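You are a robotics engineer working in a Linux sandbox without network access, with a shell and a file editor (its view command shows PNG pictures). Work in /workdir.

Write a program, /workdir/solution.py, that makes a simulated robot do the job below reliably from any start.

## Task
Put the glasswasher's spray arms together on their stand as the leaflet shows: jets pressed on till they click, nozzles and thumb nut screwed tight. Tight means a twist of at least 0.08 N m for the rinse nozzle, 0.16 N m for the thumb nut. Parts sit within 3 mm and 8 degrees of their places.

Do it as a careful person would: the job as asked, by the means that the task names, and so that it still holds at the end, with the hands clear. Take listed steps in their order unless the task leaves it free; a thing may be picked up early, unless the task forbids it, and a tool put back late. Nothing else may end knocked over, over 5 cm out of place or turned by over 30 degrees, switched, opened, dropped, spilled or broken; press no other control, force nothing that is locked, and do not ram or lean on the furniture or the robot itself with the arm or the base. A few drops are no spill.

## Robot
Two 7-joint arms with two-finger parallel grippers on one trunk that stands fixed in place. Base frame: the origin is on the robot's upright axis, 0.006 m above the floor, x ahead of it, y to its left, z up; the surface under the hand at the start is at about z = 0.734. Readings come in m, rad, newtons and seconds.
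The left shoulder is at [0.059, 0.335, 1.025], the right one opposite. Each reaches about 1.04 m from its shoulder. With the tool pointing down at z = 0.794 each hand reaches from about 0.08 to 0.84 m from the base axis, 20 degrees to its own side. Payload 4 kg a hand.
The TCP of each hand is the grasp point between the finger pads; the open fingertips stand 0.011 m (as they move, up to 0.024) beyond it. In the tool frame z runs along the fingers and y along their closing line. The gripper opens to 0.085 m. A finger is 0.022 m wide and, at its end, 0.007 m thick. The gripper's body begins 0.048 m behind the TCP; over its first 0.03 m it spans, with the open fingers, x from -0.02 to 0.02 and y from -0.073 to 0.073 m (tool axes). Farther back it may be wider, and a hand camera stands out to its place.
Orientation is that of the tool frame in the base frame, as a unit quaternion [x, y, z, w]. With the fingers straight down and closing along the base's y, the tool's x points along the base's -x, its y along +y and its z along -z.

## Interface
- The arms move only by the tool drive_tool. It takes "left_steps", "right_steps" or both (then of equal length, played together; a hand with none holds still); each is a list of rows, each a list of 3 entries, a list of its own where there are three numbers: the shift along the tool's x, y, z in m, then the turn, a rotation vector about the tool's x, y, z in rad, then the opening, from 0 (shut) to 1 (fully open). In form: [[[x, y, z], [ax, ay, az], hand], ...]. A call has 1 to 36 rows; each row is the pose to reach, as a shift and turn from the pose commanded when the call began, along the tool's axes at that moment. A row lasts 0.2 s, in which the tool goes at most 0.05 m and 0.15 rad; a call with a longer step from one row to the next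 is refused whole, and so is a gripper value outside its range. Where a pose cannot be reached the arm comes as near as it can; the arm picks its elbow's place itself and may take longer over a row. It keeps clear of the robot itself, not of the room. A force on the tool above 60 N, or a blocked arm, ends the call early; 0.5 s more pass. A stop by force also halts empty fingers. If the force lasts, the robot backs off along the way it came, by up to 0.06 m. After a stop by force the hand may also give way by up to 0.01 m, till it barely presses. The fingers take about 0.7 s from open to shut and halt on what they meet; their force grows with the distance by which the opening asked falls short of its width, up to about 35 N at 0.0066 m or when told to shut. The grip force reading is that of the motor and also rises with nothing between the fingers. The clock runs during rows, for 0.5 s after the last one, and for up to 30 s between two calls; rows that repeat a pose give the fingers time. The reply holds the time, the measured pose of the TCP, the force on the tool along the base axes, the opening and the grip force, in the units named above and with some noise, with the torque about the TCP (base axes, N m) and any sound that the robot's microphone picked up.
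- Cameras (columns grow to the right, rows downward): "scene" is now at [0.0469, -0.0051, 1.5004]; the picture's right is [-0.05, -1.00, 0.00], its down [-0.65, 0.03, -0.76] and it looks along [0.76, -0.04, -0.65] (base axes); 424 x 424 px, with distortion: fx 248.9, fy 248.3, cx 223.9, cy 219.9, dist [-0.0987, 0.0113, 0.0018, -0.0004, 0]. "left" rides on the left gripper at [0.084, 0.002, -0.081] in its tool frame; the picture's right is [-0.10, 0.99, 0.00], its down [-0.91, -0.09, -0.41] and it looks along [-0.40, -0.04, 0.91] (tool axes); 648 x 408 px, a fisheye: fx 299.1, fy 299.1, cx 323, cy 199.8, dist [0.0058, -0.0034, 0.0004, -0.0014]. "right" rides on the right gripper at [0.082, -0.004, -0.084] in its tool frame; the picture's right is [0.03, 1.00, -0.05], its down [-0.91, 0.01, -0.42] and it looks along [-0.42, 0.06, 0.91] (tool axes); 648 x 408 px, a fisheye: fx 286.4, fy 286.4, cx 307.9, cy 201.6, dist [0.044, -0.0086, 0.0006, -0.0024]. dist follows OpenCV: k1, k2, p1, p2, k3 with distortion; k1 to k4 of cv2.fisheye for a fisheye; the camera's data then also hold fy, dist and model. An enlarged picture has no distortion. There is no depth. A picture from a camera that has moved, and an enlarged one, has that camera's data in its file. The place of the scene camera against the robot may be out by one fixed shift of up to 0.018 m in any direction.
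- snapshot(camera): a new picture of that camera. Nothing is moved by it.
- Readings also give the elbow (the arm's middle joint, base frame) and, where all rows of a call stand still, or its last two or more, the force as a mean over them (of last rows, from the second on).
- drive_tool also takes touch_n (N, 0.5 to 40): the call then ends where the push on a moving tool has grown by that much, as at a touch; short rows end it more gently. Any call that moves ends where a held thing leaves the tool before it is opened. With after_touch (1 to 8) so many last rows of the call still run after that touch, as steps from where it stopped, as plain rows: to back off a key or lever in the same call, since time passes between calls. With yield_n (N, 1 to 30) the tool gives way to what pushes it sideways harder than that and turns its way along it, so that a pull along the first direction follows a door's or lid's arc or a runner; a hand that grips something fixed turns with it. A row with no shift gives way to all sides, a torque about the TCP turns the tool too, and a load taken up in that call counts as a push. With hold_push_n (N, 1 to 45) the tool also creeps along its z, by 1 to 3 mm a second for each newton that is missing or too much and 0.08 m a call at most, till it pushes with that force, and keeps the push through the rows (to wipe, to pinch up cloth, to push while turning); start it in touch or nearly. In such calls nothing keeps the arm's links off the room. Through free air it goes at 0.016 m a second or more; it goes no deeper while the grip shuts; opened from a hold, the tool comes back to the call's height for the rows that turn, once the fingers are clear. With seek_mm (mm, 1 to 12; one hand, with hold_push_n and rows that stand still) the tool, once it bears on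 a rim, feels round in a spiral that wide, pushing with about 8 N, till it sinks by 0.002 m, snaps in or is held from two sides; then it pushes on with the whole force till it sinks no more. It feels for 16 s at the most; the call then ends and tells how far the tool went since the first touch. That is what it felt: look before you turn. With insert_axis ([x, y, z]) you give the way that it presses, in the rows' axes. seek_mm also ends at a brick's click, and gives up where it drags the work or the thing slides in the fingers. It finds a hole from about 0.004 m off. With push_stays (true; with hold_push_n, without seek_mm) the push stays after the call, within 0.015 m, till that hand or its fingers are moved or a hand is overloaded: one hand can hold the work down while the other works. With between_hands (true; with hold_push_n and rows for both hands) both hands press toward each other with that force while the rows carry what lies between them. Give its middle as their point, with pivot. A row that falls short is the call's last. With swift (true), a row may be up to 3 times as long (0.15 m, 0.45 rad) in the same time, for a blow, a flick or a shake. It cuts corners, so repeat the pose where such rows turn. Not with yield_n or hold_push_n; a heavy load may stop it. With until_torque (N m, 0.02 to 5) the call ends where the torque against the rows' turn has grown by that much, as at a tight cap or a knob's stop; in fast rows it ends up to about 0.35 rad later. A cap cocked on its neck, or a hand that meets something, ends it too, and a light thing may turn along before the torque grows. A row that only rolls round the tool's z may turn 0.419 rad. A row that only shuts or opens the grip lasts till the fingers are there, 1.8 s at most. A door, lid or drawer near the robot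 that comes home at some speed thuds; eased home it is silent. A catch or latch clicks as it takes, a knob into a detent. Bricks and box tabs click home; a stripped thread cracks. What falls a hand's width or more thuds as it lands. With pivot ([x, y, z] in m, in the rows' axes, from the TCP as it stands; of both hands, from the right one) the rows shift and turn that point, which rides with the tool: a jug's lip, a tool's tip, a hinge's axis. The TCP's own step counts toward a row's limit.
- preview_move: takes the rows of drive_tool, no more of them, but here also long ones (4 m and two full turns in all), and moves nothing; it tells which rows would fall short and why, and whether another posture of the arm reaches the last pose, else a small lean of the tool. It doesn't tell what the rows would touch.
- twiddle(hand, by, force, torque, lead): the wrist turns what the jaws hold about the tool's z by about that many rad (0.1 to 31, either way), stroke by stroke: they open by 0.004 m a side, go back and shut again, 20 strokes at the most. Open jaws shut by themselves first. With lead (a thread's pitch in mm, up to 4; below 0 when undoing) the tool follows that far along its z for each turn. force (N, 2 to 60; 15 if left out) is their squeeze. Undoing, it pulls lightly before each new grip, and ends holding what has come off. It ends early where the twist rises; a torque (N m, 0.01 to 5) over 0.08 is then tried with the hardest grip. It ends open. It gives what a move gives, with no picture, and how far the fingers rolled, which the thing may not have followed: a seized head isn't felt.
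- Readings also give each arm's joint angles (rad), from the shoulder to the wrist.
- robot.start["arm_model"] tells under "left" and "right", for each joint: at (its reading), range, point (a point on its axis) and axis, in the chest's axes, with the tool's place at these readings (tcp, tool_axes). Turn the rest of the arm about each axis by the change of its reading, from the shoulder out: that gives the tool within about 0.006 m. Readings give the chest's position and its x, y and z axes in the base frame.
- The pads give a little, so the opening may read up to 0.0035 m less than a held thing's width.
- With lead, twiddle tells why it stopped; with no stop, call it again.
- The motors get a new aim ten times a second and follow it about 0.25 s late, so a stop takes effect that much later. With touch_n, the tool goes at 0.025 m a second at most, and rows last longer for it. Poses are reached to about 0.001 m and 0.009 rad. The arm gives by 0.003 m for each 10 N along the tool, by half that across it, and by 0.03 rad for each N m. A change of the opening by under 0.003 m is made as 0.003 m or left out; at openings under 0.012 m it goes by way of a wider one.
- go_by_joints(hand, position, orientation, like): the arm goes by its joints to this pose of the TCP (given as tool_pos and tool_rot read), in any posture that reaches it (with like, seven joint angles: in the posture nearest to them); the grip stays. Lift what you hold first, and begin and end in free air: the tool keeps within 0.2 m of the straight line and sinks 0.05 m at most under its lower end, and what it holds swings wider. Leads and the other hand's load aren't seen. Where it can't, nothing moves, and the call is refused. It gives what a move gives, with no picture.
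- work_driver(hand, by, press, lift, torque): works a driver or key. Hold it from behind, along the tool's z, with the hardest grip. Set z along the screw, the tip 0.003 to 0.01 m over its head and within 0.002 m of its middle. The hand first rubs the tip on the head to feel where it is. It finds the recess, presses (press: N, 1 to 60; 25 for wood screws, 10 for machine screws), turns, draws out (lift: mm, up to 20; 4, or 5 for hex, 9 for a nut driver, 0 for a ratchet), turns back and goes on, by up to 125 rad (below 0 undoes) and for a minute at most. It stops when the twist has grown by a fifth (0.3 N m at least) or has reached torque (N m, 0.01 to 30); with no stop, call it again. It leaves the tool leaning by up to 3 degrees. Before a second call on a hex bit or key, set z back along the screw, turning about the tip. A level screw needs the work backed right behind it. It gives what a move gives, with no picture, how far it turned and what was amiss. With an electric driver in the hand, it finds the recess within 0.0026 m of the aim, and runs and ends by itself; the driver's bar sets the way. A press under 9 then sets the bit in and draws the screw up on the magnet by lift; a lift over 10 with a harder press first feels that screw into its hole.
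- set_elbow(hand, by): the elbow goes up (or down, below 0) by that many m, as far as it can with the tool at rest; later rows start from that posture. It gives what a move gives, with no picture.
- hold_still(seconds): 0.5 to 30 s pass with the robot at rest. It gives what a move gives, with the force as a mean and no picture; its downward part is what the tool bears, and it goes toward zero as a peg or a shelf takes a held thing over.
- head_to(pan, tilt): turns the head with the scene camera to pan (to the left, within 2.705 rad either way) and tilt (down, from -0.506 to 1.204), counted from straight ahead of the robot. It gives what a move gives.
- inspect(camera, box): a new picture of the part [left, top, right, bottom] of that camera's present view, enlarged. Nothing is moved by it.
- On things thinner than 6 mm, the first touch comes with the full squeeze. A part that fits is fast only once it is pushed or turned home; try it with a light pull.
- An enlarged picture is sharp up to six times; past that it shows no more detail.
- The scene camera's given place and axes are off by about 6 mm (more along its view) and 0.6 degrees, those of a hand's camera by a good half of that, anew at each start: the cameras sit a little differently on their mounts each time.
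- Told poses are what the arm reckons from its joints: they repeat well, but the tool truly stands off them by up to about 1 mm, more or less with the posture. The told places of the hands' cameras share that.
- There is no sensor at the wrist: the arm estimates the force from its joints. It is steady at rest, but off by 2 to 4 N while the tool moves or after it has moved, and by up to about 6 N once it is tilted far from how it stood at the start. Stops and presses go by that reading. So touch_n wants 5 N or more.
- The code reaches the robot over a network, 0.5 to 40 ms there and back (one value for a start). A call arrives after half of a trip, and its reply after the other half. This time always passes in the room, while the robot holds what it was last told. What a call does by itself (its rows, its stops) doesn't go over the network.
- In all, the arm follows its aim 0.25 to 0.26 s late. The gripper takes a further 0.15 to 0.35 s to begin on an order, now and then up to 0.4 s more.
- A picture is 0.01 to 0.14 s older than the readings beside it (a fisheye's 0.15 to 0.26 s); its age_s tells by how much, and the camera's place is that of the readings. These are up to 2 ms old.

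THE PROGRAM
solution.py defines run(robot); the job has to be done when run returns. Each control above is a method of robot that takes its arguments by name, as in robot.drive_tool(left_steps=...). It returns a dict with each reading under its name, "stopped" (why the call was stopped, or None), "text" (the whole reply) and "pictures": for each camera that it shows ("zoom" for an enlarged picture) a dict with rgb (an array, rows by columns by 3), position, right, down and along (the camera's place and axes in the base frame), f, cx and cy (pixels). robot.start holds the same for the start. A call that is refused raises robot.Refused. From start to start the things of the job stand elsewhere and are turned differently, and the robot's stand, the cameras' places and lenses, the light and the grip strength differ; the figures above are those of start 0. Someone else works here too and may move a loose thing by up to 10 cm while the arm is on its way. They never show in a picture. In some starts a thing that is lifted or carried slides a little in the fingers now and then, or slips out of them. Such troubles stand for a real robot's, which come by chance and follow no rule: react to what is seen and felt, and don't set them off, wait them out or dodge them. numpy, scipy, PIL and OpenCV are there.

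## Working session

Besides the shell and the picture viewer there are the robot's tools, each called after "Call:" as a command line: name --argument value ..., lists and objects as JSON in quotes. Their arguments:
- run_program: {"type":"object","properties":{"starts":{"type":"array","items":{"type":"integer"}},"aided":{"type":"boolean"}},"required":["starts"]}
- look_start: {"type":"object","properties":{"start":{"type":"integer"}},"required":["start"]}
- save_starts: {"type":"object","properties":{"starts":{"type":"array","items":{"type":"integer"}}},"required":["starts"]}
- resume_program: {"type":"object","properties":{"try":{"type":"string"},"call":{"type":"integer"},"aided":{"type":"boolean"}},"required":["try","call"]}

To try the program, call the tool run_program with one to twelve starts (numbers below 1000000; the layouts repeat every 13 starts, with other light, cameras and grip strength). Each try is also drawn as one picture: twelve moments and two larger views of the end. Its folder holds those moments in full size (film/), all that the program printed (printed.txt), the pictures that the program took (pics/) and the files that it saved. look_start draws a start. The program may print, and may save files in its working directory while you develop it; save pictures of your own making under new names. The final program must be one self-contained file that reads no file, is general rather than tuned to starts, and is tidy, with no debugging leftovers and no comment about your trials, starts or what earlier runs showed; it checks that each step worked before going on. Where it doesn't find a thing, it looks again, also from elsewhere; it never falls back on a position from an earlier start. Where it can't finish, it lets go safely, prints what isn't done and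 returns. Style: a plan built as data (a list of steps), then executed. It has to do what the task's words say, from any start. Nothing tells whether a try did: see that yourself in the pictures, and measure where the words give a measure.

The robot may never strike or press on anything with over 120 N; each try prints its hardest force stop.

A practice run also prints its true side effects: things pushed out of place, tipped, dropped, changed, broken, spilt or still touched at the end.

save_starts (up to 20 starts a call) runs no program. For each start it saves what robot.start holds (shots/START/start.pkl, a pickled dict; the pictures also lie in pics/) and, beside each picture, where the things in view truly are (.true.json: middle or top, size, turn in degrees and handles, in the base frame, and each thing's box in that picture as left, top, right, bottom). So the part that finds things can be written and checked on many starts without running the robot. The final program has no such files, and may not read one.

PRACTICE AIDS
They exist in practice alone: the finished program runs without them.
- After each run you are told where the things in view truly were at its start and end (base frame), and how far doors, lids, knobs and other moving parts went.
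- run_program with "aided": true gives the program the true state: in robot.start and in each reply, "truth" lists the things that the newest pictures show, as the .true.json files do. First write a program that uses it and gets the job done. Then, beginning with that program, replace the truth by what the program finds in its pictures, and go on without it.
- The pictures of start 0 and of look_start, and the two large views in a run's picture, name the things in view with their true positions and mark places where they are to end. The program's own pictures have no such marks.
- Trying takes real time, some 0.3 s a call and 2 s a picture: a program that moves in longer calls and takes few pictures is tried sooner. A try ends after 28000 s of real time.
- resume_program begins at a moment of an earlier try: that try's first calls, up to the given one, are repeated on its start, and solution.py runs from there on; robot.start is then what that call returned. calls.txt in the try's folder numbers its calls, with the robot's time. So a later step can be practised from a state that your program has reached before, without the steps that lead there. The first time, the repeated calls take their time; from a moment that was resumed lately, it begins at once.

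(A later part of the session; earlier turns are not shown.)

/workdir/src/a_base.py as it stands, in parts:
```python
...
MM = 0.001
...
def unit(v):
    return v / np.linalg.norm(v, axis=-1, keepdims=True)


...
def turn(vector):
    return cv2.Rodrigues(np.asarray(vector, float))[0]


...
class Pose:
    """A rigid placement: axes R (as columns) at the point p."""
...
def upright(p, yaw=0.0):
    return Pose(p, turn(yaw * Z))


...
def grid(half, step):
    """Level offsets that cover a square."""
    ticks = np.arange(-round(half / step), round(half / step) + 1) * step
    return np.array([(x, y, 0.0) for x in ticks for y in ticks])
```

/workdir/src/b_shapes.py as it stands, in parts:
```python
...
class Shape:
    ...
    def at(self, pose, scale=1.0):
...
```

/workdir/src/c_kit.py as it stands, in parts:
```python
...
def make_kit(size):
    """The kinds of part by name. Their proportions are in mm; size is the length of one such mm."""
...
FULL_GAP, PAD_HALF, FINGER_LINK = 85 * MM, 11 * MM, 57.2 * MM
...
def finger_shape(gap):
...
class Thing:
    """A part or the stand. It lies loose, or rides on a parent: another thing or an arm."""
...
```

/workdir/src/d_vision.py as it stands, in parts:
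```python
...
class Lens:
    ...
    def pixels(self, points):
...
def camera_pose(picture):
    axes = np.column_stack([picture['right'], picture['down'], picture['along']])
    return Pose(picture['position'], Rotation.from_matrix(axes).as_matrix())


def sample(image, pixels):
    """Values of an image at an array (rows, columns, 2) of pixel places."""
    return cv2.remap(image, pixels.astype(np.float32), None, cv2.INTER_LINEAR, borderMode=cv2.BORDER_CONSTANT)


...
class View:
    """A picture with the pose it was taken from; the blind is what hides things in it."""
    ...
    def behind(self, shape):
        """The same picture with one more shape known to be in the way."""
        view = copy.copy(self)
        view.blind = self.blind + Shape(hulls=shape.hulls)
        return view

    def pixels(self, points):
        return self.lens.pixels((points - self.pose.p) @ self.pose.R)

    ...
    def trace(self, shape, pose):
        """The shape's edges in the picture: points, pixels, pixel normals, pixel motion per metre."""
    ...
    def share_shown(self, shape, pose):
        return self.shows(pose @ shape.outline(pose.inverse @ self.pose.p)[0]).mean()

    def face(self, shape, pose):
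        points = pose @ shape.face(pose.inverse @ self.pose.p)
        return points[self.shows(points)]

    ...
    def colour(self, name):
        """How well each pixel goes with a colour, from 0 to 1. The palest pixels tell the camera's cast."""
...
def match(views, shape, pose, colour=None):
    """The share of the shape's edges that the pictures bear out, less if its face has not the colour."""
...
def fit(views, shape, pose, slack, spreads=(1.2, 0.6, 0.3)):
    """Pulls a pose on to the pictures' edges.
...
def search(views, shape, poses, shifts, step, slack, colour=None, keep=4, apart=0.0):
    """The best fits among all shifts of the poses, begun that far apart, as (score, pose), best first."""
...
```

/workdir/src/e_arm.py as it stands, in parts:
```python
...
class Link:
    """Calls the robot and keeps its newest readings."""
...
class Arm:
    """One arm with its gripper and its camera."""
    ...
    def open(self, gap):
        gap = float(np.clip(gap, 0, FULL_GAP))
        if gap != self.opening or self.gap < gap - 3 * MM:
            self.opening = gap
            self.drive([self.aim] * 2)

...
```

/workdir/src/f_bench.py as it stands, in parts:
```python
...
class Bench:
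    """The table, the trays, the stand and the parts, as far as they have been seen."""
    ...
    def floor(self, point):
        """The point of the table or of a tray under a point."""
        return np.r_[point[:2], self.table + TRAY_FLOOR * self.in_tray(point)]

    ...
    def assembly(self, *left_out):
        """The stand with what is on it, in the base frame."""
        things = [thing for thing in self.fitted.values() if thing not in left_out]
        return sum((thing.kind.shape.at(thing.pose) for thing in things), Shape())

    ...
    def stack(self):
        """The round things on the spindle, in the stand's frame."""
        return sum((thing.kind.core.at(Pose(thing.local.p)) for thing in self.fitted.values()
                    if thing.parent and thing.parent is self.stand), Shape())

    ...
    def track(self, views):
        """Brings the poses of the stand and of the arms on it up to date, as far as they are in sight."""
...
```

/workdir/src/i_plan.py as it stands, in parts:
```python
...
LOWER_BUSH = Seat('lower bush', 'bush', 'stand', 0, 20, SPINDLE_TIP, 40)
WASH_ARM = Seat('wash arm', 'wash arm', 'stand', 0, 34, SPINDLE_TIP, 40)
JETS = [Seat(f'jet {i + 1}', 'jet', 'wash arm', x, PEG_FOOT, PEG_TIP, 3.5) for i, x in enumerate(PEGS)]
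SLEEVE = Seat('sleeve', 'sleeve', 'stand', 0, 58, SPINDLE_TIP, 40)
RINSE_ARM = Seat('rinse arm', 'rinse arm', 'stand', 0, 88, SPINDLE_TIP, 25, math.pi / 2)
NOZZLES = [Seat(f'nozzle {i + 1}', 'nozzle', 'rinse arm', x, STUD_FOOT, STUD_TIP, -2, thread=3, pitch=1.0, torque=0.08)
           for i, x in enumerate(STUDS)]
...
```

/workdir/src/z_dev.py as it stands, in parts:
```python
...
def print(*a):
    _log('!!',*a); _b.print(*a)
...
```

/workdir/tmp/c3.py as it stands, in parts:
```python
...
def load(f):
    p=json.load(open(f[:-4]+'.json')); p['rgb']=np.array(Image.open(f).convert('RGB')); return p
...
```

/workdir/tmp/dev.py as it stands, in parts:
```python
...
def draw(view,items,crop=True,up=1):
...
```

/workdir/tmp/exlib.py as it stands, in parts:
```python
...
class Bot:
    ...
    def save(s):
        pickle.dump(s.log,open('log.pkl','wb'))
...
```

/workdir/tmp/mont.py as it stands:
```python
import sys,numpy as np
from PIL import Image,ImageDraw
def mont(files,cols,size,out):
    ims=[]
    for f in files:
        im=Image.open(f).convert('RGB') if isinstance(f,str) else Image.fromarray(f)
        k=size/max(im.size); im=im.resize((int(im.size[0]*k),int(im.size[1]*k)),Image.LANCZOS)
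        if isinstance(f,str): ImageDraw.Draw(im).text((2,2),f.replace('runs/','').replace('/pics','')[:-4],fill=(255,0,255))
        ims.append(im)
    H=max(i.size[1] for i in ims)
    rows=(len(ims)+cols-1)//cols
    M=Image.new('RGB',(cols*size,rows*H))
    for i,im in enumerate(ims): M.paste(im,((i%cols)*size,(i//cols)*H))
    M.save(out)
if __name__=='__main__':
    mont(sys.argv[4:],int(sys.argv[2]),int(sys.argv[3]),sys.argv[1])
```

```bash
cd /workdir && cat src/c_kit.py src/i_plan.py && sed -n 60,165p src/b_shapes.py && ls runs/053_start70/pics | head -8 && cat runs/053_start70/pics/000_right.json
```

```text
# ---------------------------------------------------------------- the kit and the hand

BORE, SPINDLE_TIP = 7.3, 136
PEGS, PEG_FOOT, PEG_TIP = (120, 65, -65, -120), 18, 27
STUDS, STUD_FOOT, STUD_TIP = (95, -95), 14, 22
BAR_GRIPS = {'wash arm': ((44, 92), 27, 4), 'rinse arm': ((44, 62), 13, 3)}
PLATE = np.array([75, 60, 12])
PROPPED, LYING, ON_SPOUT, HEAD_DOWN = 0.5, math.pi / 2, 2.55, math.pi
TILTS = {'bush': (PROPPED, LYING), 'sleeve': (PROPPED, LYING), 'nut': (PROPPED, LYING, HEAD_DOWN),
         'jet': (PROPPED, LYING, HEAD_DOWN), 'nozzle': (PROPPED, LYING, ON_SPOUT, HEAD_DOWN)}

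Hold = namedtuple('Hold', 'pose width')


class Kind:
    """A sort of part: a round core and, for the arms and the stand, a body that gives it a direction."""

    def __init__(self, name, colour, count, radius, height, core, body, size):
        self.name, self.colour, self.count, self.round = name, colour, count, body is None
        self.radius, self.height, self.tilts = radius * size, height * size, TILTS.get(name, ())
        self.core = core.at(Pose(), size)
        self.shape = self.core if self.round else (core + body).at(Pose(), size)
        self.half_length = self.shape.edges[:, 0, 0].max()

    def rest(self, tilt):
        """The part's pose on the floor over the origin, with its top tipped toward x."""
        pose = Pose(R=turn(tilt * Y)) @ Pose(-self.height / 2 * Z)
        return pose + -(pose @ self.shape.edges[:, 0])[:, 2].min() * Z


def pin(foot, tip, x=0.0):
    return post(3.8, foot, tip, 0.8, x=x)


def make_kit(size):
    """The kinds of part by name. Their proportions are in mm; size is the length of one such mm."""
    blade = [(132.4, -12), (139.8, -5.7), (139.8, 5.7), (132.4, 12), (0, 15)]
    wash = bar(blade + [(-x, -y) for x, y in blade], 1, 16.8)
    rinse = bar(rectangle(116.8, 6.2), 0.5, 12.6)
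    spindle = post(21, 12, 20, 1) + post(7, 20, 124, 1.2) + post(4, 124, SPINDLE_TIP, 1)
    spout = ring(4.9, 16) + ring(3.1, 21) + ring(1, 21) + Shape(hulls=post(3.4, 16, 20.5).hulls)
    kinds = [
        ('stand', None, 1, 7, SPINDLE_TIP, spindle, bar(rectangle(*PLATE[:2]), 0, PLATE[2], 0.8)),
        ('wash arm', 'blue', 1, 25, 24, post(25, 0, 24, 0.6, BORE),
         sum((pin(PEG_FOOT, PEG_TIP, x) for x in PEGS), wash)),
        ('rinse arm', 'steel', 1, 18, 20, post(18, 0, 20, 0.6, BORE),
         sum((pin(STUD_FOOT, STUD_TIP, x) for x in STUDS), rinse)),
        ('bush', 'white', 2, 16, 14, post(16, 0, 14, 0.6, BORE), None),
        ('sleeve', 'black', 1, 12.5, 30, post(12.5, 0, 30, 0.6, BORE), None),
        ('nut', 'black', 1, 17, 20, post(16.7, 0, 20, 0.7) + socket(4.4), None),
        ('jet', 'yellow', 4, 9, 18, post(9, 0, 18, 1) + ring(2, 18) + socket(4.2), None),
        ('nozzle', 'brass', 2, 10.4, 21, post(10.3, 0, 16, 0.9) + spout + socket(4.4), None),
    ]
    return {kind[0]: Kind(*kind, size) for kind in kinds}


FULL_GAP, PAD_HALF, FINGER_LINK = 85 * MM, 11 * MM, 57.2 * MM


def fingertip(gap):
    """How far the fingertips stand beyond the TCP at an opening."""
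    return 24.3 * MM - FINGER_LINK + math.sqrt(FINGER_LINK ** 2 - (gap / 2 - 5 * MM) ** 2)


def finger_shape(gap):
    half, tip = gap / 2 / MM, fingertip(gap) / MM
    shape = block((-20, 20), (-63 - half / 4, 63 + half / 4), (-95, -48))
    for side in (-1, 1):
        for width, inner, outer, zs in ((11, half, half + 7.5, (tip - 20, tip)),
                                        (13.5, half, half + 16, (tip - 38, tip - 18)),
                                        (19.5, min(half, 14), half + 32, (-48, tip - 38))):
            shape += block((-width, width), sorted((side * inner, side * outer)), zs)
    return shape.at(Pose(), MM)


def wrist_shape(camera):
    x, y, z = camera / MM
    blocks = [((-30, 30), (-40, 40), (-105, -88)), ((-38, 38), (-38, 38), (-150, -105)),
              ((-55, -28), (-25, 25), (-124, -89)), ((38, x + 20), (y - 25, y + 25), (-125, z + 2)),
              ((-46, 82), (-46, 46), (-175, -147)), ((-46, 46), (-50, 50), (-350, -175))]
    return sum((block(*b) for b in blocks), Shape()).at(Pose(), MM)


def grip_pose(width, lean, lowest=3 * MM):
    """The tool round an upright axis through the origin, its lowest corner at the given height."""
    axes = tool_axes(0, lean)
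    tip = np.array([8 * MM * math.sin(lean), 0, lowest + PAD_HALF * abs(math.sin(lean))])
    return Pose(tip - fingertip(width) * axes[:, 2], axes)


def push_pose(lean, lowest):
    """The shut tool with the lowest part of its fingertips over the origin."""
    axes = tool_axes(0, lean)
    edge = min((axes @ [side * (PAD_HALF - MM), 0, fingertip(0)] for side in (0, -1, 1)), key=lambda point: point[2])
    return Pose(lowest * Z - edge, axes)


class Thing:
    """A part or the stand. It lies loose, or rides on a parent: another thing or an arm."""

    def __init__(self, kind, pose):
        self.kind, self.local, self.parent, self.seat = kind, pose, None, None
        self.came_from, self.seated, self.fast = pose, False, False

    @property
    def pose(self):
        return self.parent.pose @ self.local if self.parent else self.local

    @pose.setter
    def pose(self, pose):
        self.local = self.parent.pose.inverse @ pose if self.parent else pose

    @property
    def points(self):
        return self.pose @ self.kind.shape.skin[:, 0]

    @property
    def middle(self):
        return self.pose @ (self.kind.height / 2 * Z)

    @property
    def tilt(self):
        return math.acos(np.clip(self.pose.R[2, 2], -1, 1))

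    def likenesses(self):
        """The poses in which the thing would be just the same."""
        if not self.kind.round or math.sin(self.tilt) < 0.1:
            count = 24 if self.kind.round else 2
            return [self.pose @ upright(ORIGIN, 2 * math.pi * i / count) for i in range(count)]
        either_end = HEAD_DOWN not in self.kind.tilts and abs(self.tilt - LYING) < 0.1
        return [self.pose] + [self.pose.turned(math.pi * Z, self.middle)] * either_end

    def attach(self, parent, pose=None):
        pose = pose or self.pose
        self.parent = parent
        self.pose = pose

    def rides_on(self, other):
        return self is other or (isinstance(self.parent, Thing) and self.parent.rides_on(other))


# ---------------------------------------------------------------- the plan

Seat = namedtuple('Seat', 'name kind on x z tip engaged yaw thread pitch torque', defaults=(0.0,) * 4)
Step = namedtuple('Step', 'words action arguments', defaults=((),))

LOWER_BUSH = Seat('lower bush', 'bush', 'stand', 0, 20, SPINDLE_TIP, 40)
WASH_ARM = Seat('wash arm', 'wash arm', 'stand', 0, 34, SPINDLE_TIP, 40)
JETS = [Seat(f'jet {i + 1}', 'jet', 'wash arm', x, PEG_FOOT, PEG_TIP, 3.5) for i, x in enumerate(PEGS)]
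SLEEVE = Seat('sleeve', 'sleeve', 'stand', 0, 58, SPINDLE_TIP, 40)
RINSE_ARM = Seat('rinse arm', 'rinse arm', 'stand', 0, 88, SPINDLE_TIP, 25, math.pi / 2)
NOZZLES = [Seat(f'nozzle {i + 1}', 'nozzle', 'rinse arm', x, STUD_FOOT, STUD_TIP, -2, thread=3, pitch=1.0, torque=0.08)
           for i, x in enumerate(STUDS)]
UPPER_BUSH = Seat('upper bush', 'bush', 'stand', 0, 108, SPINDLE_TIP, 20)
NUT = Seat('thumb nut', 'nut', 'stand', 0, 124, SPINDLE_TIP, -2, thread=8, pitch=1.25, torque=0.16)

PLAN = [
    Step('find the trays', Job.find_trays),
    Step('calibrate the hand cameras', Job.calibrate_cameras),
    Step('find the parts', Job.survey_trays),
    Step('find the stand', Job.find_stand),
    *[Step(f'put on the {seat.name}', Job.put_on, (seat,)) for seat in (LOWER_BUSH, WASH_ARM)],
    *[Step(f'click on {seat.name}', Job.click_on, (seat,)) for seat in JETS],
    *[Step(f'put on the {seat.name}', Job.put_on, (seat,)) for seat in (SLEEVE, RINSE_ARM)],
    *[Step(f'put on {seat.name}', Job.put_on, (seat,)) for seat in NOZZLES],
    *[Step(f'screw {seat.name} tight', Job.screw_tight, (seat,)) for seat in NOZZLES],
    *[Step(f'put on the {seat.name}', Job.put_on, (seat,)) for seat in (UPPER_BUSH, NUT)],
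    Step('screw the thumb nut tight', Job.screw_tight, (NUT,)),
    Step('set the arms as the leaflet shows', Job.true_up),
]
WITHDRAW = Step('take the hands clear', Job.withdraw)
ATTEMPTS = 7


def carry_out(job, step):
    """Does one step, with a fresh start after each trouble; tells whether it got done."""
    for attempt in range(ATTEMPTS):
        try:
            if attempt and step is not WITHDRAW:
                job.recover()
            step.action(job, *step.arguments)
            return True
        except Trouble as trouble:
            print(f'{step.words}: {trouble}')
    return False


def run(robot):
    job = Job(robot)
    left = list(itertools.dropwhile(lambda step: carry_out(job, step), PLAN))
    left += [] if carry_out(job, WITHDRAW) else [WITHDRAW]
    print('Not done: ' + '; '.join(step.words for step in left) if left else 'The spray arms are assembled.')
        return (self.hulls[..., :3] @ points.T - self.hulls[..., 3:]).max(axis=1).min()

    def outline(self, eye):
        """Points and tangents of the edges that show from the eye."""
        sight = unit(eye - self.edges[:, 0])
        facing = np.einsum('nkj,nj->nk', self.edges[:, 2:], sight).max(axis=1) > 0.06
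        lines = [self.edges[facing, :2]]
        for foot, head, radius in self.posts:
            axis = unit(head - foot)
            out = eye - foot - axis * ((eye - foot) @ axis)
            if norm(out) < 1.5 * radius:
                continue
            cosine = radius / norm(out)
            shown = norm(head - foot) * norm(out) / norm(eye - foot)
            count = int(np.clip(shown / (1.5 * MM), 1, 14))
            middles = foot + np.outer((np.arange(count) + 0.5) / count, head - foot)
            for side in (-1, 1):
                way = cosine * unit(out) + side * math.sqrt(1 - cosine ** 2) * np.cross(axis, unit(out))
                lines.append(np.stack([middles + radius * way, np.tile(axis, (count, 1))], axis=1))
        lines = np.vstack(lines)
        lines = lines[~self.hides(lines[:, 0], eye)]
        return lines[:, 0], lines[:, 1]

    def face(self, eye):
        """Points of the skin that show well from the eye."""
        points, normals = self.skin[:, 0], self.skin[:, 1]
        points = points[(unit(eye - points) * normals).sum(axis=1) > 0.6]
        return points[~self.hides(points, eye)]


def rows(*columns):
    return np.stack(np.broadcast_arrays(*columns), axis=1)


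def hull(corners, low, high, shrink=0.0):
    """Planes of an upright prism over a convex, counter-clockwise outline."""
    normals = unit(np.cross(np.roll(corners, -1, axis=0) - corners, Z))
    planes = np.c_[normals, (normals * corners).sum(axis=1)].tolist() + [[0, 0, -1, -low]]
    planes += [[0, 0, 1, high]] * (PLANES - len(planes))
    return np.array(planes, float) - [0, 0, 0, shrink]


def spokes(count):
    return np.array([heading(a) for a in np.arange(count) * 2 * math.pi / count])


def rim_edges(points, out, low, high, bevel):
    """The edges round an upright wall whose upper rim is bevelled."""
    along, slope = np.cross(Z, out), unit(out + Z)
    edges = [rows(points + low * Z, along, out, -Z)]
    if bevel:
        edges.append(rows(points + (high - bevel) * Z, along, out, slope))
        out_at_top = slope
    else:
        out_at_top = out
    edges.append(rows(points - bevel * out + high * Z, along, out_at_top, Z))
    return np.vstack(edges)


def ring(radius, height, facing=1):
    """A circle drawn on a level face. Lengths here and in post and bar are in mm."""
    out = spokes(int(np.clip(4 * radius, 16, 40)))
    return Shape(rows(radius * out + height * Z, np.cross(Z, out), facing * Z, facing * Z))


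def socket(radius):
    """The chamfered mouth of a hole in the underside."""
    return ring(radius, 0, -1) + ring(radius + 1.15, 0, -1)


def post(radius, low, high, bevel=0.0, bore=0.0, x=0.0):
    out = spokes(int(np.clip(4 * radius, 20, 44)))
    middle, few = x * X, spokes(12)
    face = (radius - bevel + bore) / 2 * few + middle
    skin = [rows(face + high * Z, Z), rows(face + low * Z, -Z)]
    for z in np.linspace(low + 1, high - 1, int((high - low) / 7) + 2):
        skin.append(rows(radius * few + middle + z * Z, few))
    shape = Shape(rim_edges(radius * out + middle, out, low, high, bevel),
                  [(middle + low * Z, middle + (high - bevel) * Z, radius)],
                  hull(radius * few + middle, low, high - bevel, 0.1), np.vstack(skin))
    return shape + ring(bore, high) + socket(bore) if bore else shape


def bar(outline, low, high, bevel=0.0, step=5.0):
    corners = np.array([(x, y, 0.0) for x, y in outline])
    points, out = [], []
    for a, b in zip(corners, np.roll(corners, -1, axis=0)):
        count = max(4, int(norm(b - a) / step))
        points += [a + (b - a) * (i + 0.5) / count for i in range(count)]
        out += [unit(np.cross(b - a, Z))] * count
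    points, out = np.array(points), np.array(out)
    skin = [rows(points - 4 * out + high * Z, Z), rows(points - 4 * out + low * Z, -Z),
            rows(points + (high - 2) * Z, out), rows(points + (low + 2) * Z, out)]
    return Shape(rim_edges(points, out, low, high, bevel), [], hull(corners, low, high - bevel, 0.1),
                 np.vstack(skin)[::2])


def rectangle(half_x, half_y):
    return [(half_x, -half_y), (half_x, half_y), (-half_x, half_y), (-half_x, -half_y)]


def block(xs, ys, zs):
    corners = np.array([(xs[1], ys[0], 0.0), (xs[1], ys[1], 0), (xs[0], ys[1], 0), (xs[0], ys[0], 0)])
    return Shape(hulls=hull(corners, *zs), skin=rows(list(itertools.product(xs, ys, zs)), Z))


000_left.json
000_left.png
000_right.json
000_right.png
000_scene.json
000_scene.png
001_scene.json
001_scene.png
{"position": [0.3704, -0.3046, 1.1161], "right": [0.0577, 0.9963, 0.0637], "down": [0.9248, -0.0774, 0.3726], "along": [0.3761, 0.0375, -0.9258], "f": 304.8, "cx": 329.2, "cy": 203.1, "fy": 304.8, "dist": [-0.0067, -0.0182, 0.0003, -0.0013], "model": "fisheye", "age_s": 0.224}
```

Call:
save_starts --starts '[70,66]'

```text
shots/70: start.pkl, pics/000_scene.true.json, pics/000_right.true.json, pics/000_left.true.json
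shots/66: start.pkl, pics/000_scene.true.json, pics/000_right.true.json, pics/000_left.true.json
```

```bash
cd /workdir && cat > tmp/t70.py <<'EOF'
exec(open('/workdir/tmp/dev.py').read())
import json
from PIL import Image
st=pickle.load(open('shots/70/start.pkl','rb'))
class R: start=st
link=Link(R); arms={s:Arm(link,s) for s in ('left','right')}
def pic(n):
    p=json.load(open(f'runs/053_start70/pics/{n}_zoom.json')); p['rgb']=np.array(Image.open(f'runs/053_start70/pics/{n}_zoom.png').convert('RGB')); return p
def view(n,side,gap):
    p=pic(n); cam=camera_pose(p); tool=cam@arms[side].mount.inverse
    return View(p,cam,finger_shape(gap).at(tool)),tool
for t in json.load(open('shots/70/pics/000_scene.true.json')):
    if 'stand' in t['name'] or 'arm' in t['name']: print(t)
for s in arms: 
    v,tool=view(536,s,FULL_GAP/2); print(s,tool.p,tool.R, arms[s].mount.p)
    v,tool=view(542,s,FULL_GAP/2); print(s,tool.p,tool.R)
EOF
python3 tmp/t70.py
```

```text
Traceback (most recent call last):
  File "/workdir/tmp/t70.py", line 13, in <module>
    if 'stand' in t['name'] or 'arm' in t['name']: print(t)
                  ~^^^^^^^^
TypeError: string indices must be integers, not 'str'
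```

```bash
cd /workdir && head -c 1500 shots/70/pics/000_scene.true.json; sed -i "s/^for t in json.load(open('shots\/70\/pics\/000_scene.true.json')):/for t in json.load(open('shots\/70\/pics\/000_scene.true.json'))['things']:/" tmp/t70.py; python3 tmp/t70.py
```

```text
{"time_s": 0.0, "things": [{"name": "spindle stand", "centre": [0.715, 0.01, 0.815], "size": [0.145, 0.116, 0.132], "yaw": -116.0, "tilt": 0, "foot_top_z": [0.749, 0.881], "box": [197, 173, 247, 217]}, {"name": "bearing bush", "centre": [0.744, -0.304, 0.76], "size": [0.031, 0.029, 0.014], "yaw": -177.0, "tilt": 0, "foot_top_z": [0.753, 0.767], "box": [300, 190, 310, 198]}, {"name": "wash arm", "centre": [0.693, 0.401, 0.766], "size": [0.271, 0.046, 0.026], "yaw": -179.0, "tilt": 0, "foot_top_z": [0.753, 0.78], "box": [101, 175, 127, 233]}, {"name": "spacer sleeve", "centre": [0.743, -0.249, 0.768], "size": [0.024, 0.023, 0.029], "yaw": -36.0, "tilt": 0, "foot_top_z": [0.753, 0.782], "box": [287, 187, 296, 197]}, {"name": "rinse arm", "centre": [0.671, -0.402, 0.764], "size": [0.229, 0.033, 0.021], "yaw": 179.0, "tilt": 0, "foot_top_z": [0.753, 0.775], "box": [326, 187, 345, 235]}, {"name": "bearing bush", "centre": [0.593, -0.321, 0.76], "size": [0.031, 0.029, 0.014], "yaw": 163.0, "tilt": 0, "foot_top_z": [0.753, 0.767], "box": [313, 221, 323, 231]}, {"name": "wash jet", "centre": [0.766, 0.305, 0.762], "size": [0.017, 0.017, 0.017], "yaw": -108.0, "tilt": 0, "foot_top_z": [0.753, 0.771]}, {"name": "wash jet", "centre": [0.668, 0.269, 0.762], "size": [0.017, 0.017, 0.017], "yaw": 126.0, "tilt": 0, "foot_top_z": [0.753, 0.771], "box": [146, 204, 152, 211]}, {"name": "wash jet", "centre": [0.648, 0.228, 0.762], "size": [0.017, 0.017, 0.017], "yaw": 131.0, "tilt": 0, "foot_top{'name': 'spindle stand',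 'centre': [0.715, 0.01, 0.815], 'size': [0.145, 0.116, 0.132], 'yaw': -116.0, 'tilt': 0, 'foot_top_z': [0.749, 0.881], 'box': [197, 173, 247, 217]}
{'name': 'wash arm', 'centre': [0.693, 0.401, 0.766], 'size': [0.271, 0.046, 0.026], 'yaw': -179.0, 'tilt': 0, 'foot_top_z': [0.753, 0.78], 'box': [101, 175, 127, 233]}
{'name': 'rinse arm', 'centre': [0.671, -0.402, 0.764], 'size': [0.229, 0.033, 0.021], 'yaw': 179.0, 'tilt': 0, 'foot_top_z': [0.753, 0.775], 'box': [326, 187, 345, 235]}
left [ 0.7929 -0.0376  0.9078] [[ 0.6286  0.4307  0.6476]
 [ 0.2962 -0.9025  0.3127]
 [ 0.7191 -0.0047 -0.6949]] [ 0.079   0.003  -0.0834]
left [0.667  0.0362 0.9939] [[ 0.8704 -0.4379  0.2249]
 [-0.4248 -0.899  -0.1062]
 [ 0.2487 -0.0031 -0.9686]]
right [ 0.7885 -0.0442  0.9036] [[ 0.6279  0.5307  0.5692]
 [ 0.3531 -0.8461  0.3994]
 [ 0.6935 -0.0498 -0.7187]] [ 0.0837 -0.0062 -0.0842]
right [0.6581 0.036  0.9939] [[ 0.8992 -0.3679  0.2368]
 [-0.3814 -0.9243  0.0125]
 [ 0.2143 -0.1016 -0.9715]]
```

```bash
cd /workdir && sed -i '/^for t in json/,$d' tmp/t70.py && cat >> tmp/t70.py <<'EOF'
def build():
    b=Bench(); b.size=0.968*MM; b.kit=make_kit(b.size); b.table=0.749; b.measured=True
    b.fitted['stand']=Thing(b.kit['stand'],upright([0.715,0.01,0.749],np.radians(-116)))
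    for seat in [LOWER_BUSH,WASH_ARM,*JETS,SLEEVE,RINSE_ARM,*NOZZLES]:
        t=Thing(b.kit[seat.kind],Pose()); t.parent=b.fitted[seat.on]; t.seat=seat
        t.local=upright(np.array([seat.x,0,seat.z+seat.thread])*b.size,seat.yaw); b.fitted[seat.name]=t
    b.track([view(542,'left',FULL_GAP)[0]])
    return b
if __name__=='__main__':
    b=build()
    v,tool=view(536,'left',FULL_GAP/2)
    ims=[]
    for name in ('wash arm','rinse arm'):
        arm=b.fitted[name]
        riders=[t for t in b.fitted.values() if t.parent is arm]
        shape=sum((t.kind.shape.at(t.local) for t in riders),arm.kind.shape); shape.skin=arm.kind.shape.skin
        vv=v.behind(b.assembly(arm,*riders))
        pts=vv.face(shape,arm.pose)
        p=fit([vv],shape,arm.pose,[0.5*MM,0.5*MM,0.5*MM,.02,.04,.03])
        print(name,vv.share_shown(shape,arm.pose),match([vv],shape,p),match([vv],shape,p,arm.kind.colour),len(pts),sample(vv.colour(arm.kind.colour),vv.pixels(pts)[None])[0])
        ims.append(draw(vv,[(shape,p)],crop=False,up=2))
    ims.append(np.dstack([np.uint8(255*v.colour('steel'))]*3))
    mont(ims,'tmp/o.png',3,640) if False else Image.fromarray(np.hstack([cv2.resize(i,(660,660)) for i in ims])).save('tmp/o.png')
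    try: b.track([v])
    except Trouble as e: print(e)
EOF
python3 tmp/t70.py
```

```text
wash arm 0.21023513139695713 0.6414775184704212 0.639666018763313 10 [1.     1.     1.     1.     0.     1.     0.9224 0.8936 1.     1.    ]
rinse arm 0.31006160164271046 0.6643719507084869 0.6598412750812279 8 [1.     1.     1.     1.     1.     0.9461 1.     1.    ]
```

View /workdir/tmp/o.png

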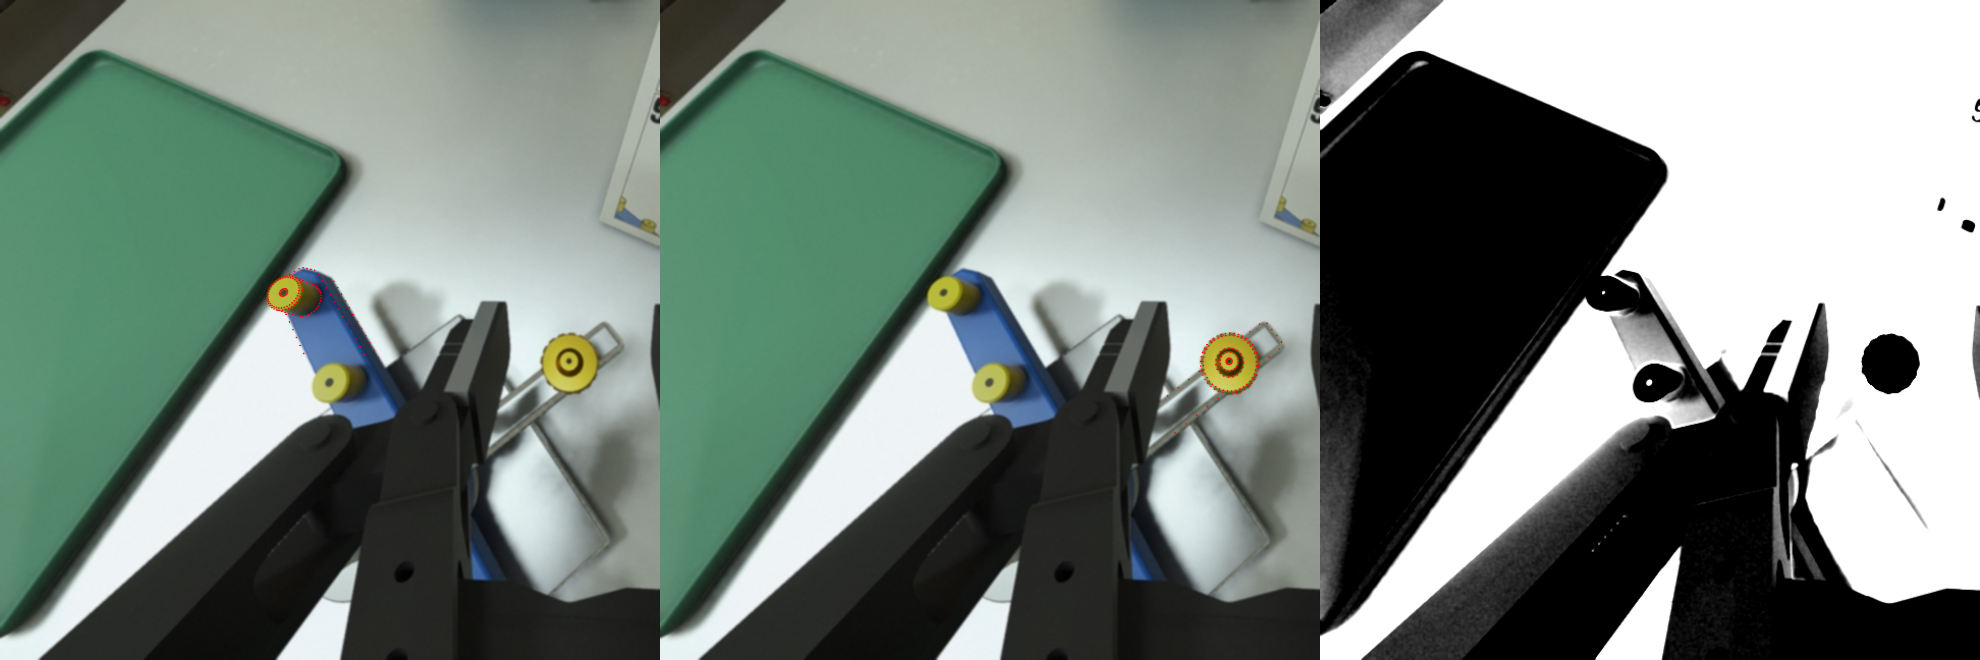

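```bash
cd /workdir && cat > tmp/t70b.py <<'EOF'
__name__='x'
exec(open('/workdir/tmp/t70.py').read())
import copy as cp
b0=build()
rng=np.random.default_rng(0)
for n in (536,546,557,567,578,588,598):
  for k in range(3):
    b=cp.deepcopy(b0)
    v,tool=view(n,'left',FULL_GAP/2)
    if k: v.pose=v.pose@Pose(rng.normal(0,2*MM,3),turn(rng.normal(0,.004,3)))
    stand=b.stand; shape=stand.kind.shape+b.stack()
    on_axis=[t for t in b.fitted.values() if t.parent is stand and t.kind.round]
    pa=v.behind(b.assembly(stand,*on_axis))
    poses = [upright(b.floor(stand.pose.p), stand.pose.yaw + yaw) for yaw in np.linspace(-0.2, 0.2, 11)]
    score, pose = search([pa], shape, poses, grid(8 * MM, 2 * MM), 2 * MM, [3 * MM, 3 * MM, 0.2 * MM, 0, 0, 0.03], keep=2)[0]
    print(n,k,round(pa.share_shown(shape,stand.pose),3),len(pa.trace(shape,stand.pose)[0]),round(score,2),(pose.p-stand.pose.p)/MM,round(pose.yaw-stand.pose.yaw,3),end=' ')
    try: b.track([v]); print((b.stand.pose.p-b0.stand.pose.p)/MM,[round(b.fitted[a].pose.yaw-b0.fitted[a].pose.yaw,3) for a in ('wash arm','rinse arm')])
    except Trouble as e: print(e,(b.stand.pose.p-b0.stand.pose.p)/MM)
EOF
python3 tmp/t70b.py
```

```text
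536 0 0.095 54 0.45 [ 2.1452 -3.6712 -0.1504] -0.016 [0. 0. 0.] [-0.021, 0.001]
536 1 0.1 57 0.43 [ 3.3812 -2.2263 -0.151 ] -0.042 [0. 0. 0.] [-0.025, 0.012]
536 2 0.08 46 0.43 [-0.788  -7.6203 -0.1412] 0.005 [0. 0. 0.] [-0.006, -0.033]
546 0 0.093 53 0.44 [ 3.0731 -1.9741 -0.1403] 0.0 [0. 0. 0.] [-0.022, -0.003]
546 1 0.09 51 0.5 [-1.8096  1.9107 -0.1437] 0.036 [0. 0. 0.] [0.012, 0.016]
546 2 0.08 46 0.4 [ 0.8799 -5.4329 -0.1446] -0.013 [0. 0. 0.] [-0.017, -0.013]
557 0 0.1 57 0.46 [ 3.1531 -1.2919 -0.1456] -0.012 [0. 0. 0.] [-0.021, 0.001]
557 1 0.095 54 0.43 [ 1.0699 -5.5299 -0.1426] -0.011 [0. 0. 0.] [-0.017, -0.015]
557 2 0.097 55 0.41 [ 1.6965 -0.2709 -0.1521] 0.042 [0. 0. 0.] [-0.022, 0.015]
567 0 0.093 53 0.43 [ 2.615  -0.8014 -0.1372] 0.021 [0. 0. 0.] [-0.022, 0.004]
567 1 0.104 59 0.48 [ 3.4889  3.5714 -0.1341] 0.014 [0. 0. 0.] [-0.031, 0.03]
567 2 0.082 47 0.37 [ 3.0295 -5.502  -0.1442] -0.018 [0. 0. 0.] [-0.035, -0.017]
578 0 0.096 55 0.42 [ 2.0801 -1.0771 -0.1439] 0.03 [0. 0. 0.] [-0.02, 0.003]
578 1 0.079 45 0.37 [ 0.9978 -7.4747 -0.1443] -0.024 [0. 0. 0.] [-0.012, -0.03]
578 2 0.092 52 0.5 [-0.0867  0.6923 -0.1391] 0.033 [0. 0. 0.] [-0.001, 0.021]
588 0 0.1 57 0.39 [ 3.5331 -1.056  -0.1444] 0.008 [0. 0. 0.] [-0.02, -0.002]
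588 1 0.128 73 0.38 [ 5.6406  0.7369 -0.3383] -0.001 [0. 0. 0.] [-0.028, 0.028]
588 2 0.091 52 0.34 [ 0.0702 -8.0375 -0.1485] -0.035 [0. 0. 0.] [-0.003, -0.06]
598 0 0.103 59 0.4 [ 1.9148 -2.6945 -0.1504] 0.043 [0. 0. 0.] [-0.015, -0.004]
598 1 0.116 67 0.48 [ 3.9058 -2.2886 -0.1294] 0.004 [0. 0. 0.] [-0.023, 0.005]
598 2 0.07 40 0.42 [-1.8155 -6.0974 -0.1485] -0.029 [0. 0. 0.] [0.018, -0.052]
```

```bash
cd /workdir && cat > tmp/t70c.py <<'EOF'
__name__='x'
exec(open('/workdir/tmp/t70.py').read())
import os
ns=sorted(f[:3] for f in os.listdir('runs/053_start70/pics') if f.endswith('zoom.json'))
for n in ns[:24]:
    p=pic(n); v,tool=view(n,'left',FULL_GAP)
    c=(np.array(p['rgb'].shape[1::-1])/2-v.lens.centre)/v.lens.focus
    d=v.pose.R@np.r_[c,1]; pt=v.pose.p+d*(0.77-v.pose.p[2])/d[2]
    print(n,p['f'],v.pose.p,pt)
for t in json.load(open('shots/70/pics/000_scene.true.json'))['things']: print(t['name'],t['centre'],t['foot_top_z'])
EOF
python3 tmp/t70c.py
```

```text
010 509.3 [ 0.7159 -0.3333  1.1338] [ 0.7146 -0.303   0.77  ]
014 1788.4 [ 0.5853 -0.3081  1.0586] [ 0.5903 -0.3183  0.77  ]
017 1471.0 [ 0.5889 -0.3138  0.9387] [ 0.5918 -0.3191  0.77  ]
021 1627.8 [ 0.618  -0.4246  0.9272] [ 0.5935 -0.3261  0.77  ]
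025 1655.7 [ 0.5829 -0.2893  0.9572] [ 0.5933 -0.3148  0.77  ]
029 1659.5 [ 0.6926 -0.3634  0.9294] [ 0.5954 -0.3192  0.77  ]
033 1690.5 [ 0.6837 -0.2615  0.9299] [ 0.5948 -0.3191  0.77  ]
036 1657.6 [ 0.6066 -0.2866  0.9589] [ 0.5914 -0.3195  0.77  ]
040 1659.5 [ 0.6025 -0.2128  0.9297] [ 0.5927 -0.3186  0.77  ]
047 518.2 [0.7294 0.3296 1.1434] [0.7307 0.3013 0.77  ]
051 1861.9 [0.6749 0.2512 1.0659] [0.6704 0.2667 0.77  ]
054 1861.9 [0.6712 0.2575 0.9454] [0.6686 0.2673 0.77  ]
058 1859.5 [0.6669 0.1542 0.9282] [0.6673 0.2677 0.77  ]
062 1859.5 [0.6618 0.2608 0.9655] [0.6666 0.2682 0.77  ]
066 1859.5 [0.7562 0.1979 0.9282] [0.6683 0.2679 0.77  ]
069 1859.5 [0.7762 0.304  0.9286] [0.6702 0.2694 0.77  ]
073 1857.1 [0.6599 0.2442 0.9637] [0.6696 0.2692 0.77  ]
077 1859.5 [0.7072 0.3766 0.929 ] [0.6701 0.2708 0.77  ]
083 509.4 [0.7008 0.3115 1.1385] [0.7174 0.3027 0.77  ]
084 1484.5 [0.7008 0.3115 1.1386] [0.7681 0.1923 0.77  ]
085 1790.6 [0.7008 0.3115 1.1386] [0.6728 0.2661 0.77  ]
086 1716.5 [0.7008 0.3115 1.1386] [0.6539 0.2238 0.77  ]
087 1629.7 [0.7008 0.3115 1.1386] [0.7713 0.3016 0.77  ]
088 1444.6 [0.7008 0.3115 1.1386] [0.5302 0.15   0.77  ]
spindle stand [0.715, 0.01, 0.815] [0.749, 0.881]
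bearing bush [0.744, -0.304, 0.76] [0.753, 0.767]
wash arm [0.693, 0.401, 0.766] [0.753, 0.78]
spacer sleeve [0.743, -0.249, 0.768] [0.753, 0.782]
rinse arm [0.671, -0.402, 0.764] [0.753, 0.775]
bearing bush [0.593, -0.321, 0.76] [0.753, 0.767]
wash jet [0.766, 0.305, 0.762] [0.753, 0.771]
wash jet [0.668, 0.269, 0.762] [0.753, 0.771]
wash jet [0.648, 0.228, 0.762] [0.753, 0.771]
wash jet [0.661, -0.328, 0.762] [0.753, 0.771]
rinse nozzle [0.681, -0.227, 0.764] [0.753, 0.774]
rinse nozzle [0.758, 0.2, 0.764] [0.753, 0.774]
thumb nut [0.57, -0.215, 0.763] [0.753, 0.773]
parts tray [0.699, 0.314, 0.757] [0.749, 0.764]
parts tray [0.692, -0.314, 0.757] [0.749, 0.764]
```

```bash
cd /workdir && cat > tmp/t70d.py <<'EOF'
__name__='x'
exec(open('/workdir/tmp/t70.py').read())
import copy as cp
def cal(ns,side,name,top,size,measured):
    kind=make_kit(size)[name]
    guess=np.r_[np.zeros(6),top,1.0]; doubt=np.r_[[3*MM]*3,[0.005]*3,0.01,0.01,(MM,0.003) if measured else (0.015,0.06)]
    state,sightings,me=guess,[],Pose()
    def misses(values):
        error, found = Pose(values[:3], turn(values[3:6])), [(values - guess) / doubt]
        for camera, seen in sightings:
            miss = (camera @ error).inverse @ values[6:9] - seen * values[9]
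            found.append((miss - 0.6 * unit(seen) * (miss @ unit(seen))) / (0.2 * MM))
        return np.concatenate(found)
    for n in ns:
        top=state[6:9]; v=view0(n,side,FULL_GAP)[0]; v.pose=v.pose@me
        shape = kind.core.at(Pose(-kind.height * state[9] * Z), state[9])
        poses = [Pose(top + share * (v.pose.p - top)) for share in np.linspace(-0.12, 0.12, 11)]
        score, found = search([v], shape, poses, grid(14 * MM, MM), MM, [5 * MM] * 3 + [0] * 3)[0]
        sightings.append((v.pose @ me.inverse, v.pose.inverse @ found.p / state[9]))
        state = least_squares(misses, state, x_scale=doubt, loss='soft_l1').x
        me=Pose(state[:3], turn(state[3:6]))
    print(state); return me,state,kind
view0=view
me,s,k=cal('014 017 021 025 029 033 036 040'.split(),'right','bush',[0.593,-0.321,0.767],MM,False)
size=MM*s[9]; table=s[8]-k.height*s[9]-0.004
me,s,k=cal('051 054 058 062 066 069 073 077'.split(),'left','jet',[0.668,0.269,table+0.004+18*size],size,True)
pickle.dump((me.p,me.R,size,table),open('tmp/c70.pkl','wb'))
print(size,table)
EOF
python3 tmp/t70d.py
cat > tmp/t70e.py <<'EOF'
__name__='x'
src=open('/workdir/tmp/t70.py').read().replace('0.968*MM','SIZE').replace('0.749','TABLE').replace('View(p,cam,','View(p,cam@Pose(MP,MR),')
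import pickle,copy as cp
MP,MR,SIZE,TABLE=pickle.load(open('tmp/c70.pkl','rb'))
exec(src)
b0=build()
for n in (536,546,557,567,578,588,598):
    b=cp.deepcopy(b0)
    v,tool=view(n,'left',FULL_GAP/2)
    stand=b.stand; shape=stand.kind.shape+b.stack()
    on_axis=[t for t in b.fitted.values() if t.parent is stand and t.kind.round]
    pa=v.behind(b.assembly(stand,*on_axis))
    poses = [upright(b.floor(stand.pose.p), stand.pose.yaw + yaw) for yaw in np.linspace(-0.2, 0.2, 11)]
    score, pose = search([pa], shape, poses, grid(8 * MM, 2 * MM), 2 * MM, [3 * MM, 3 * MM, 0.2 * MM, 0, 0, 0.03], keep=2)[0]
    print(n,round(pa.share_shown(shape,stand.pose),3),len(pa.trace(shape,stand.pose)[0]),round(score,2),(pose.p-stand.pose.p)/MM,round(pose.yaw-stand.pose.yaw,3),end=' ')
    try: b.track([v]); print((b.stand.pose.p-b0.stand.pose.p)/MM,[round(b.fitted[a].pose.yaw-b0.fitted[a].pose.yaw,3) for a in ('wash arm','rinse arm')])
    except Trouble as e: print(e,(b.stand.pose.p-b0.stand.pose.p)/MM)
EOF
python3 tmp/t70e.py
```

```text
[ 0.0019 -0.0028 -0.0043 -0.0023 -0.0036 -0.0006  0.5934 -0.3207  0.7675  1.0019]
[-0.0006 -0.0001 -0.0046 -0.0007 -0.008  -0.0002  0.6677  0.2696  0.7708  0.9951]
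0.0010018948968269364 0.7495127802357359
536 0.103 59 0.44 [-3.5145 -1.9599  0.3264] -0.042 [0. 0. 0.] [0.038, -0.033]
546 0.105 60 0.49 [-4.3094 -1.6729  0.3354] 0.008 [0. 0. 0.] [0.038, -0.039]
557 0.11 63 0.53 [-4.8331 -1.3226  0.3353] 0.02 [0. 0. 0.] [0.036, -0.034]
567 0.105 60 0.48 [-3.7555 -0.6654  0.334 ] -0.003 [0. 0. 0.] [0.037, -0.032]
578 0.111 63 0.48 [-4.9864 -1.1799  0.3354] 0.018 the rinse arm cannot be made out on the stand [0. 0. 0.]
588 0.111 63 0.42 [-3.9217 -1.3245  0.3336] -0.004 [0. 0. 0.] [0.038, -0.039]
598 0.115 66 0.5 [-6.0091 -3.6781  0.3347] 0.024 the rinse arm cannot be made out on the stand [0. 0. 0.]
```

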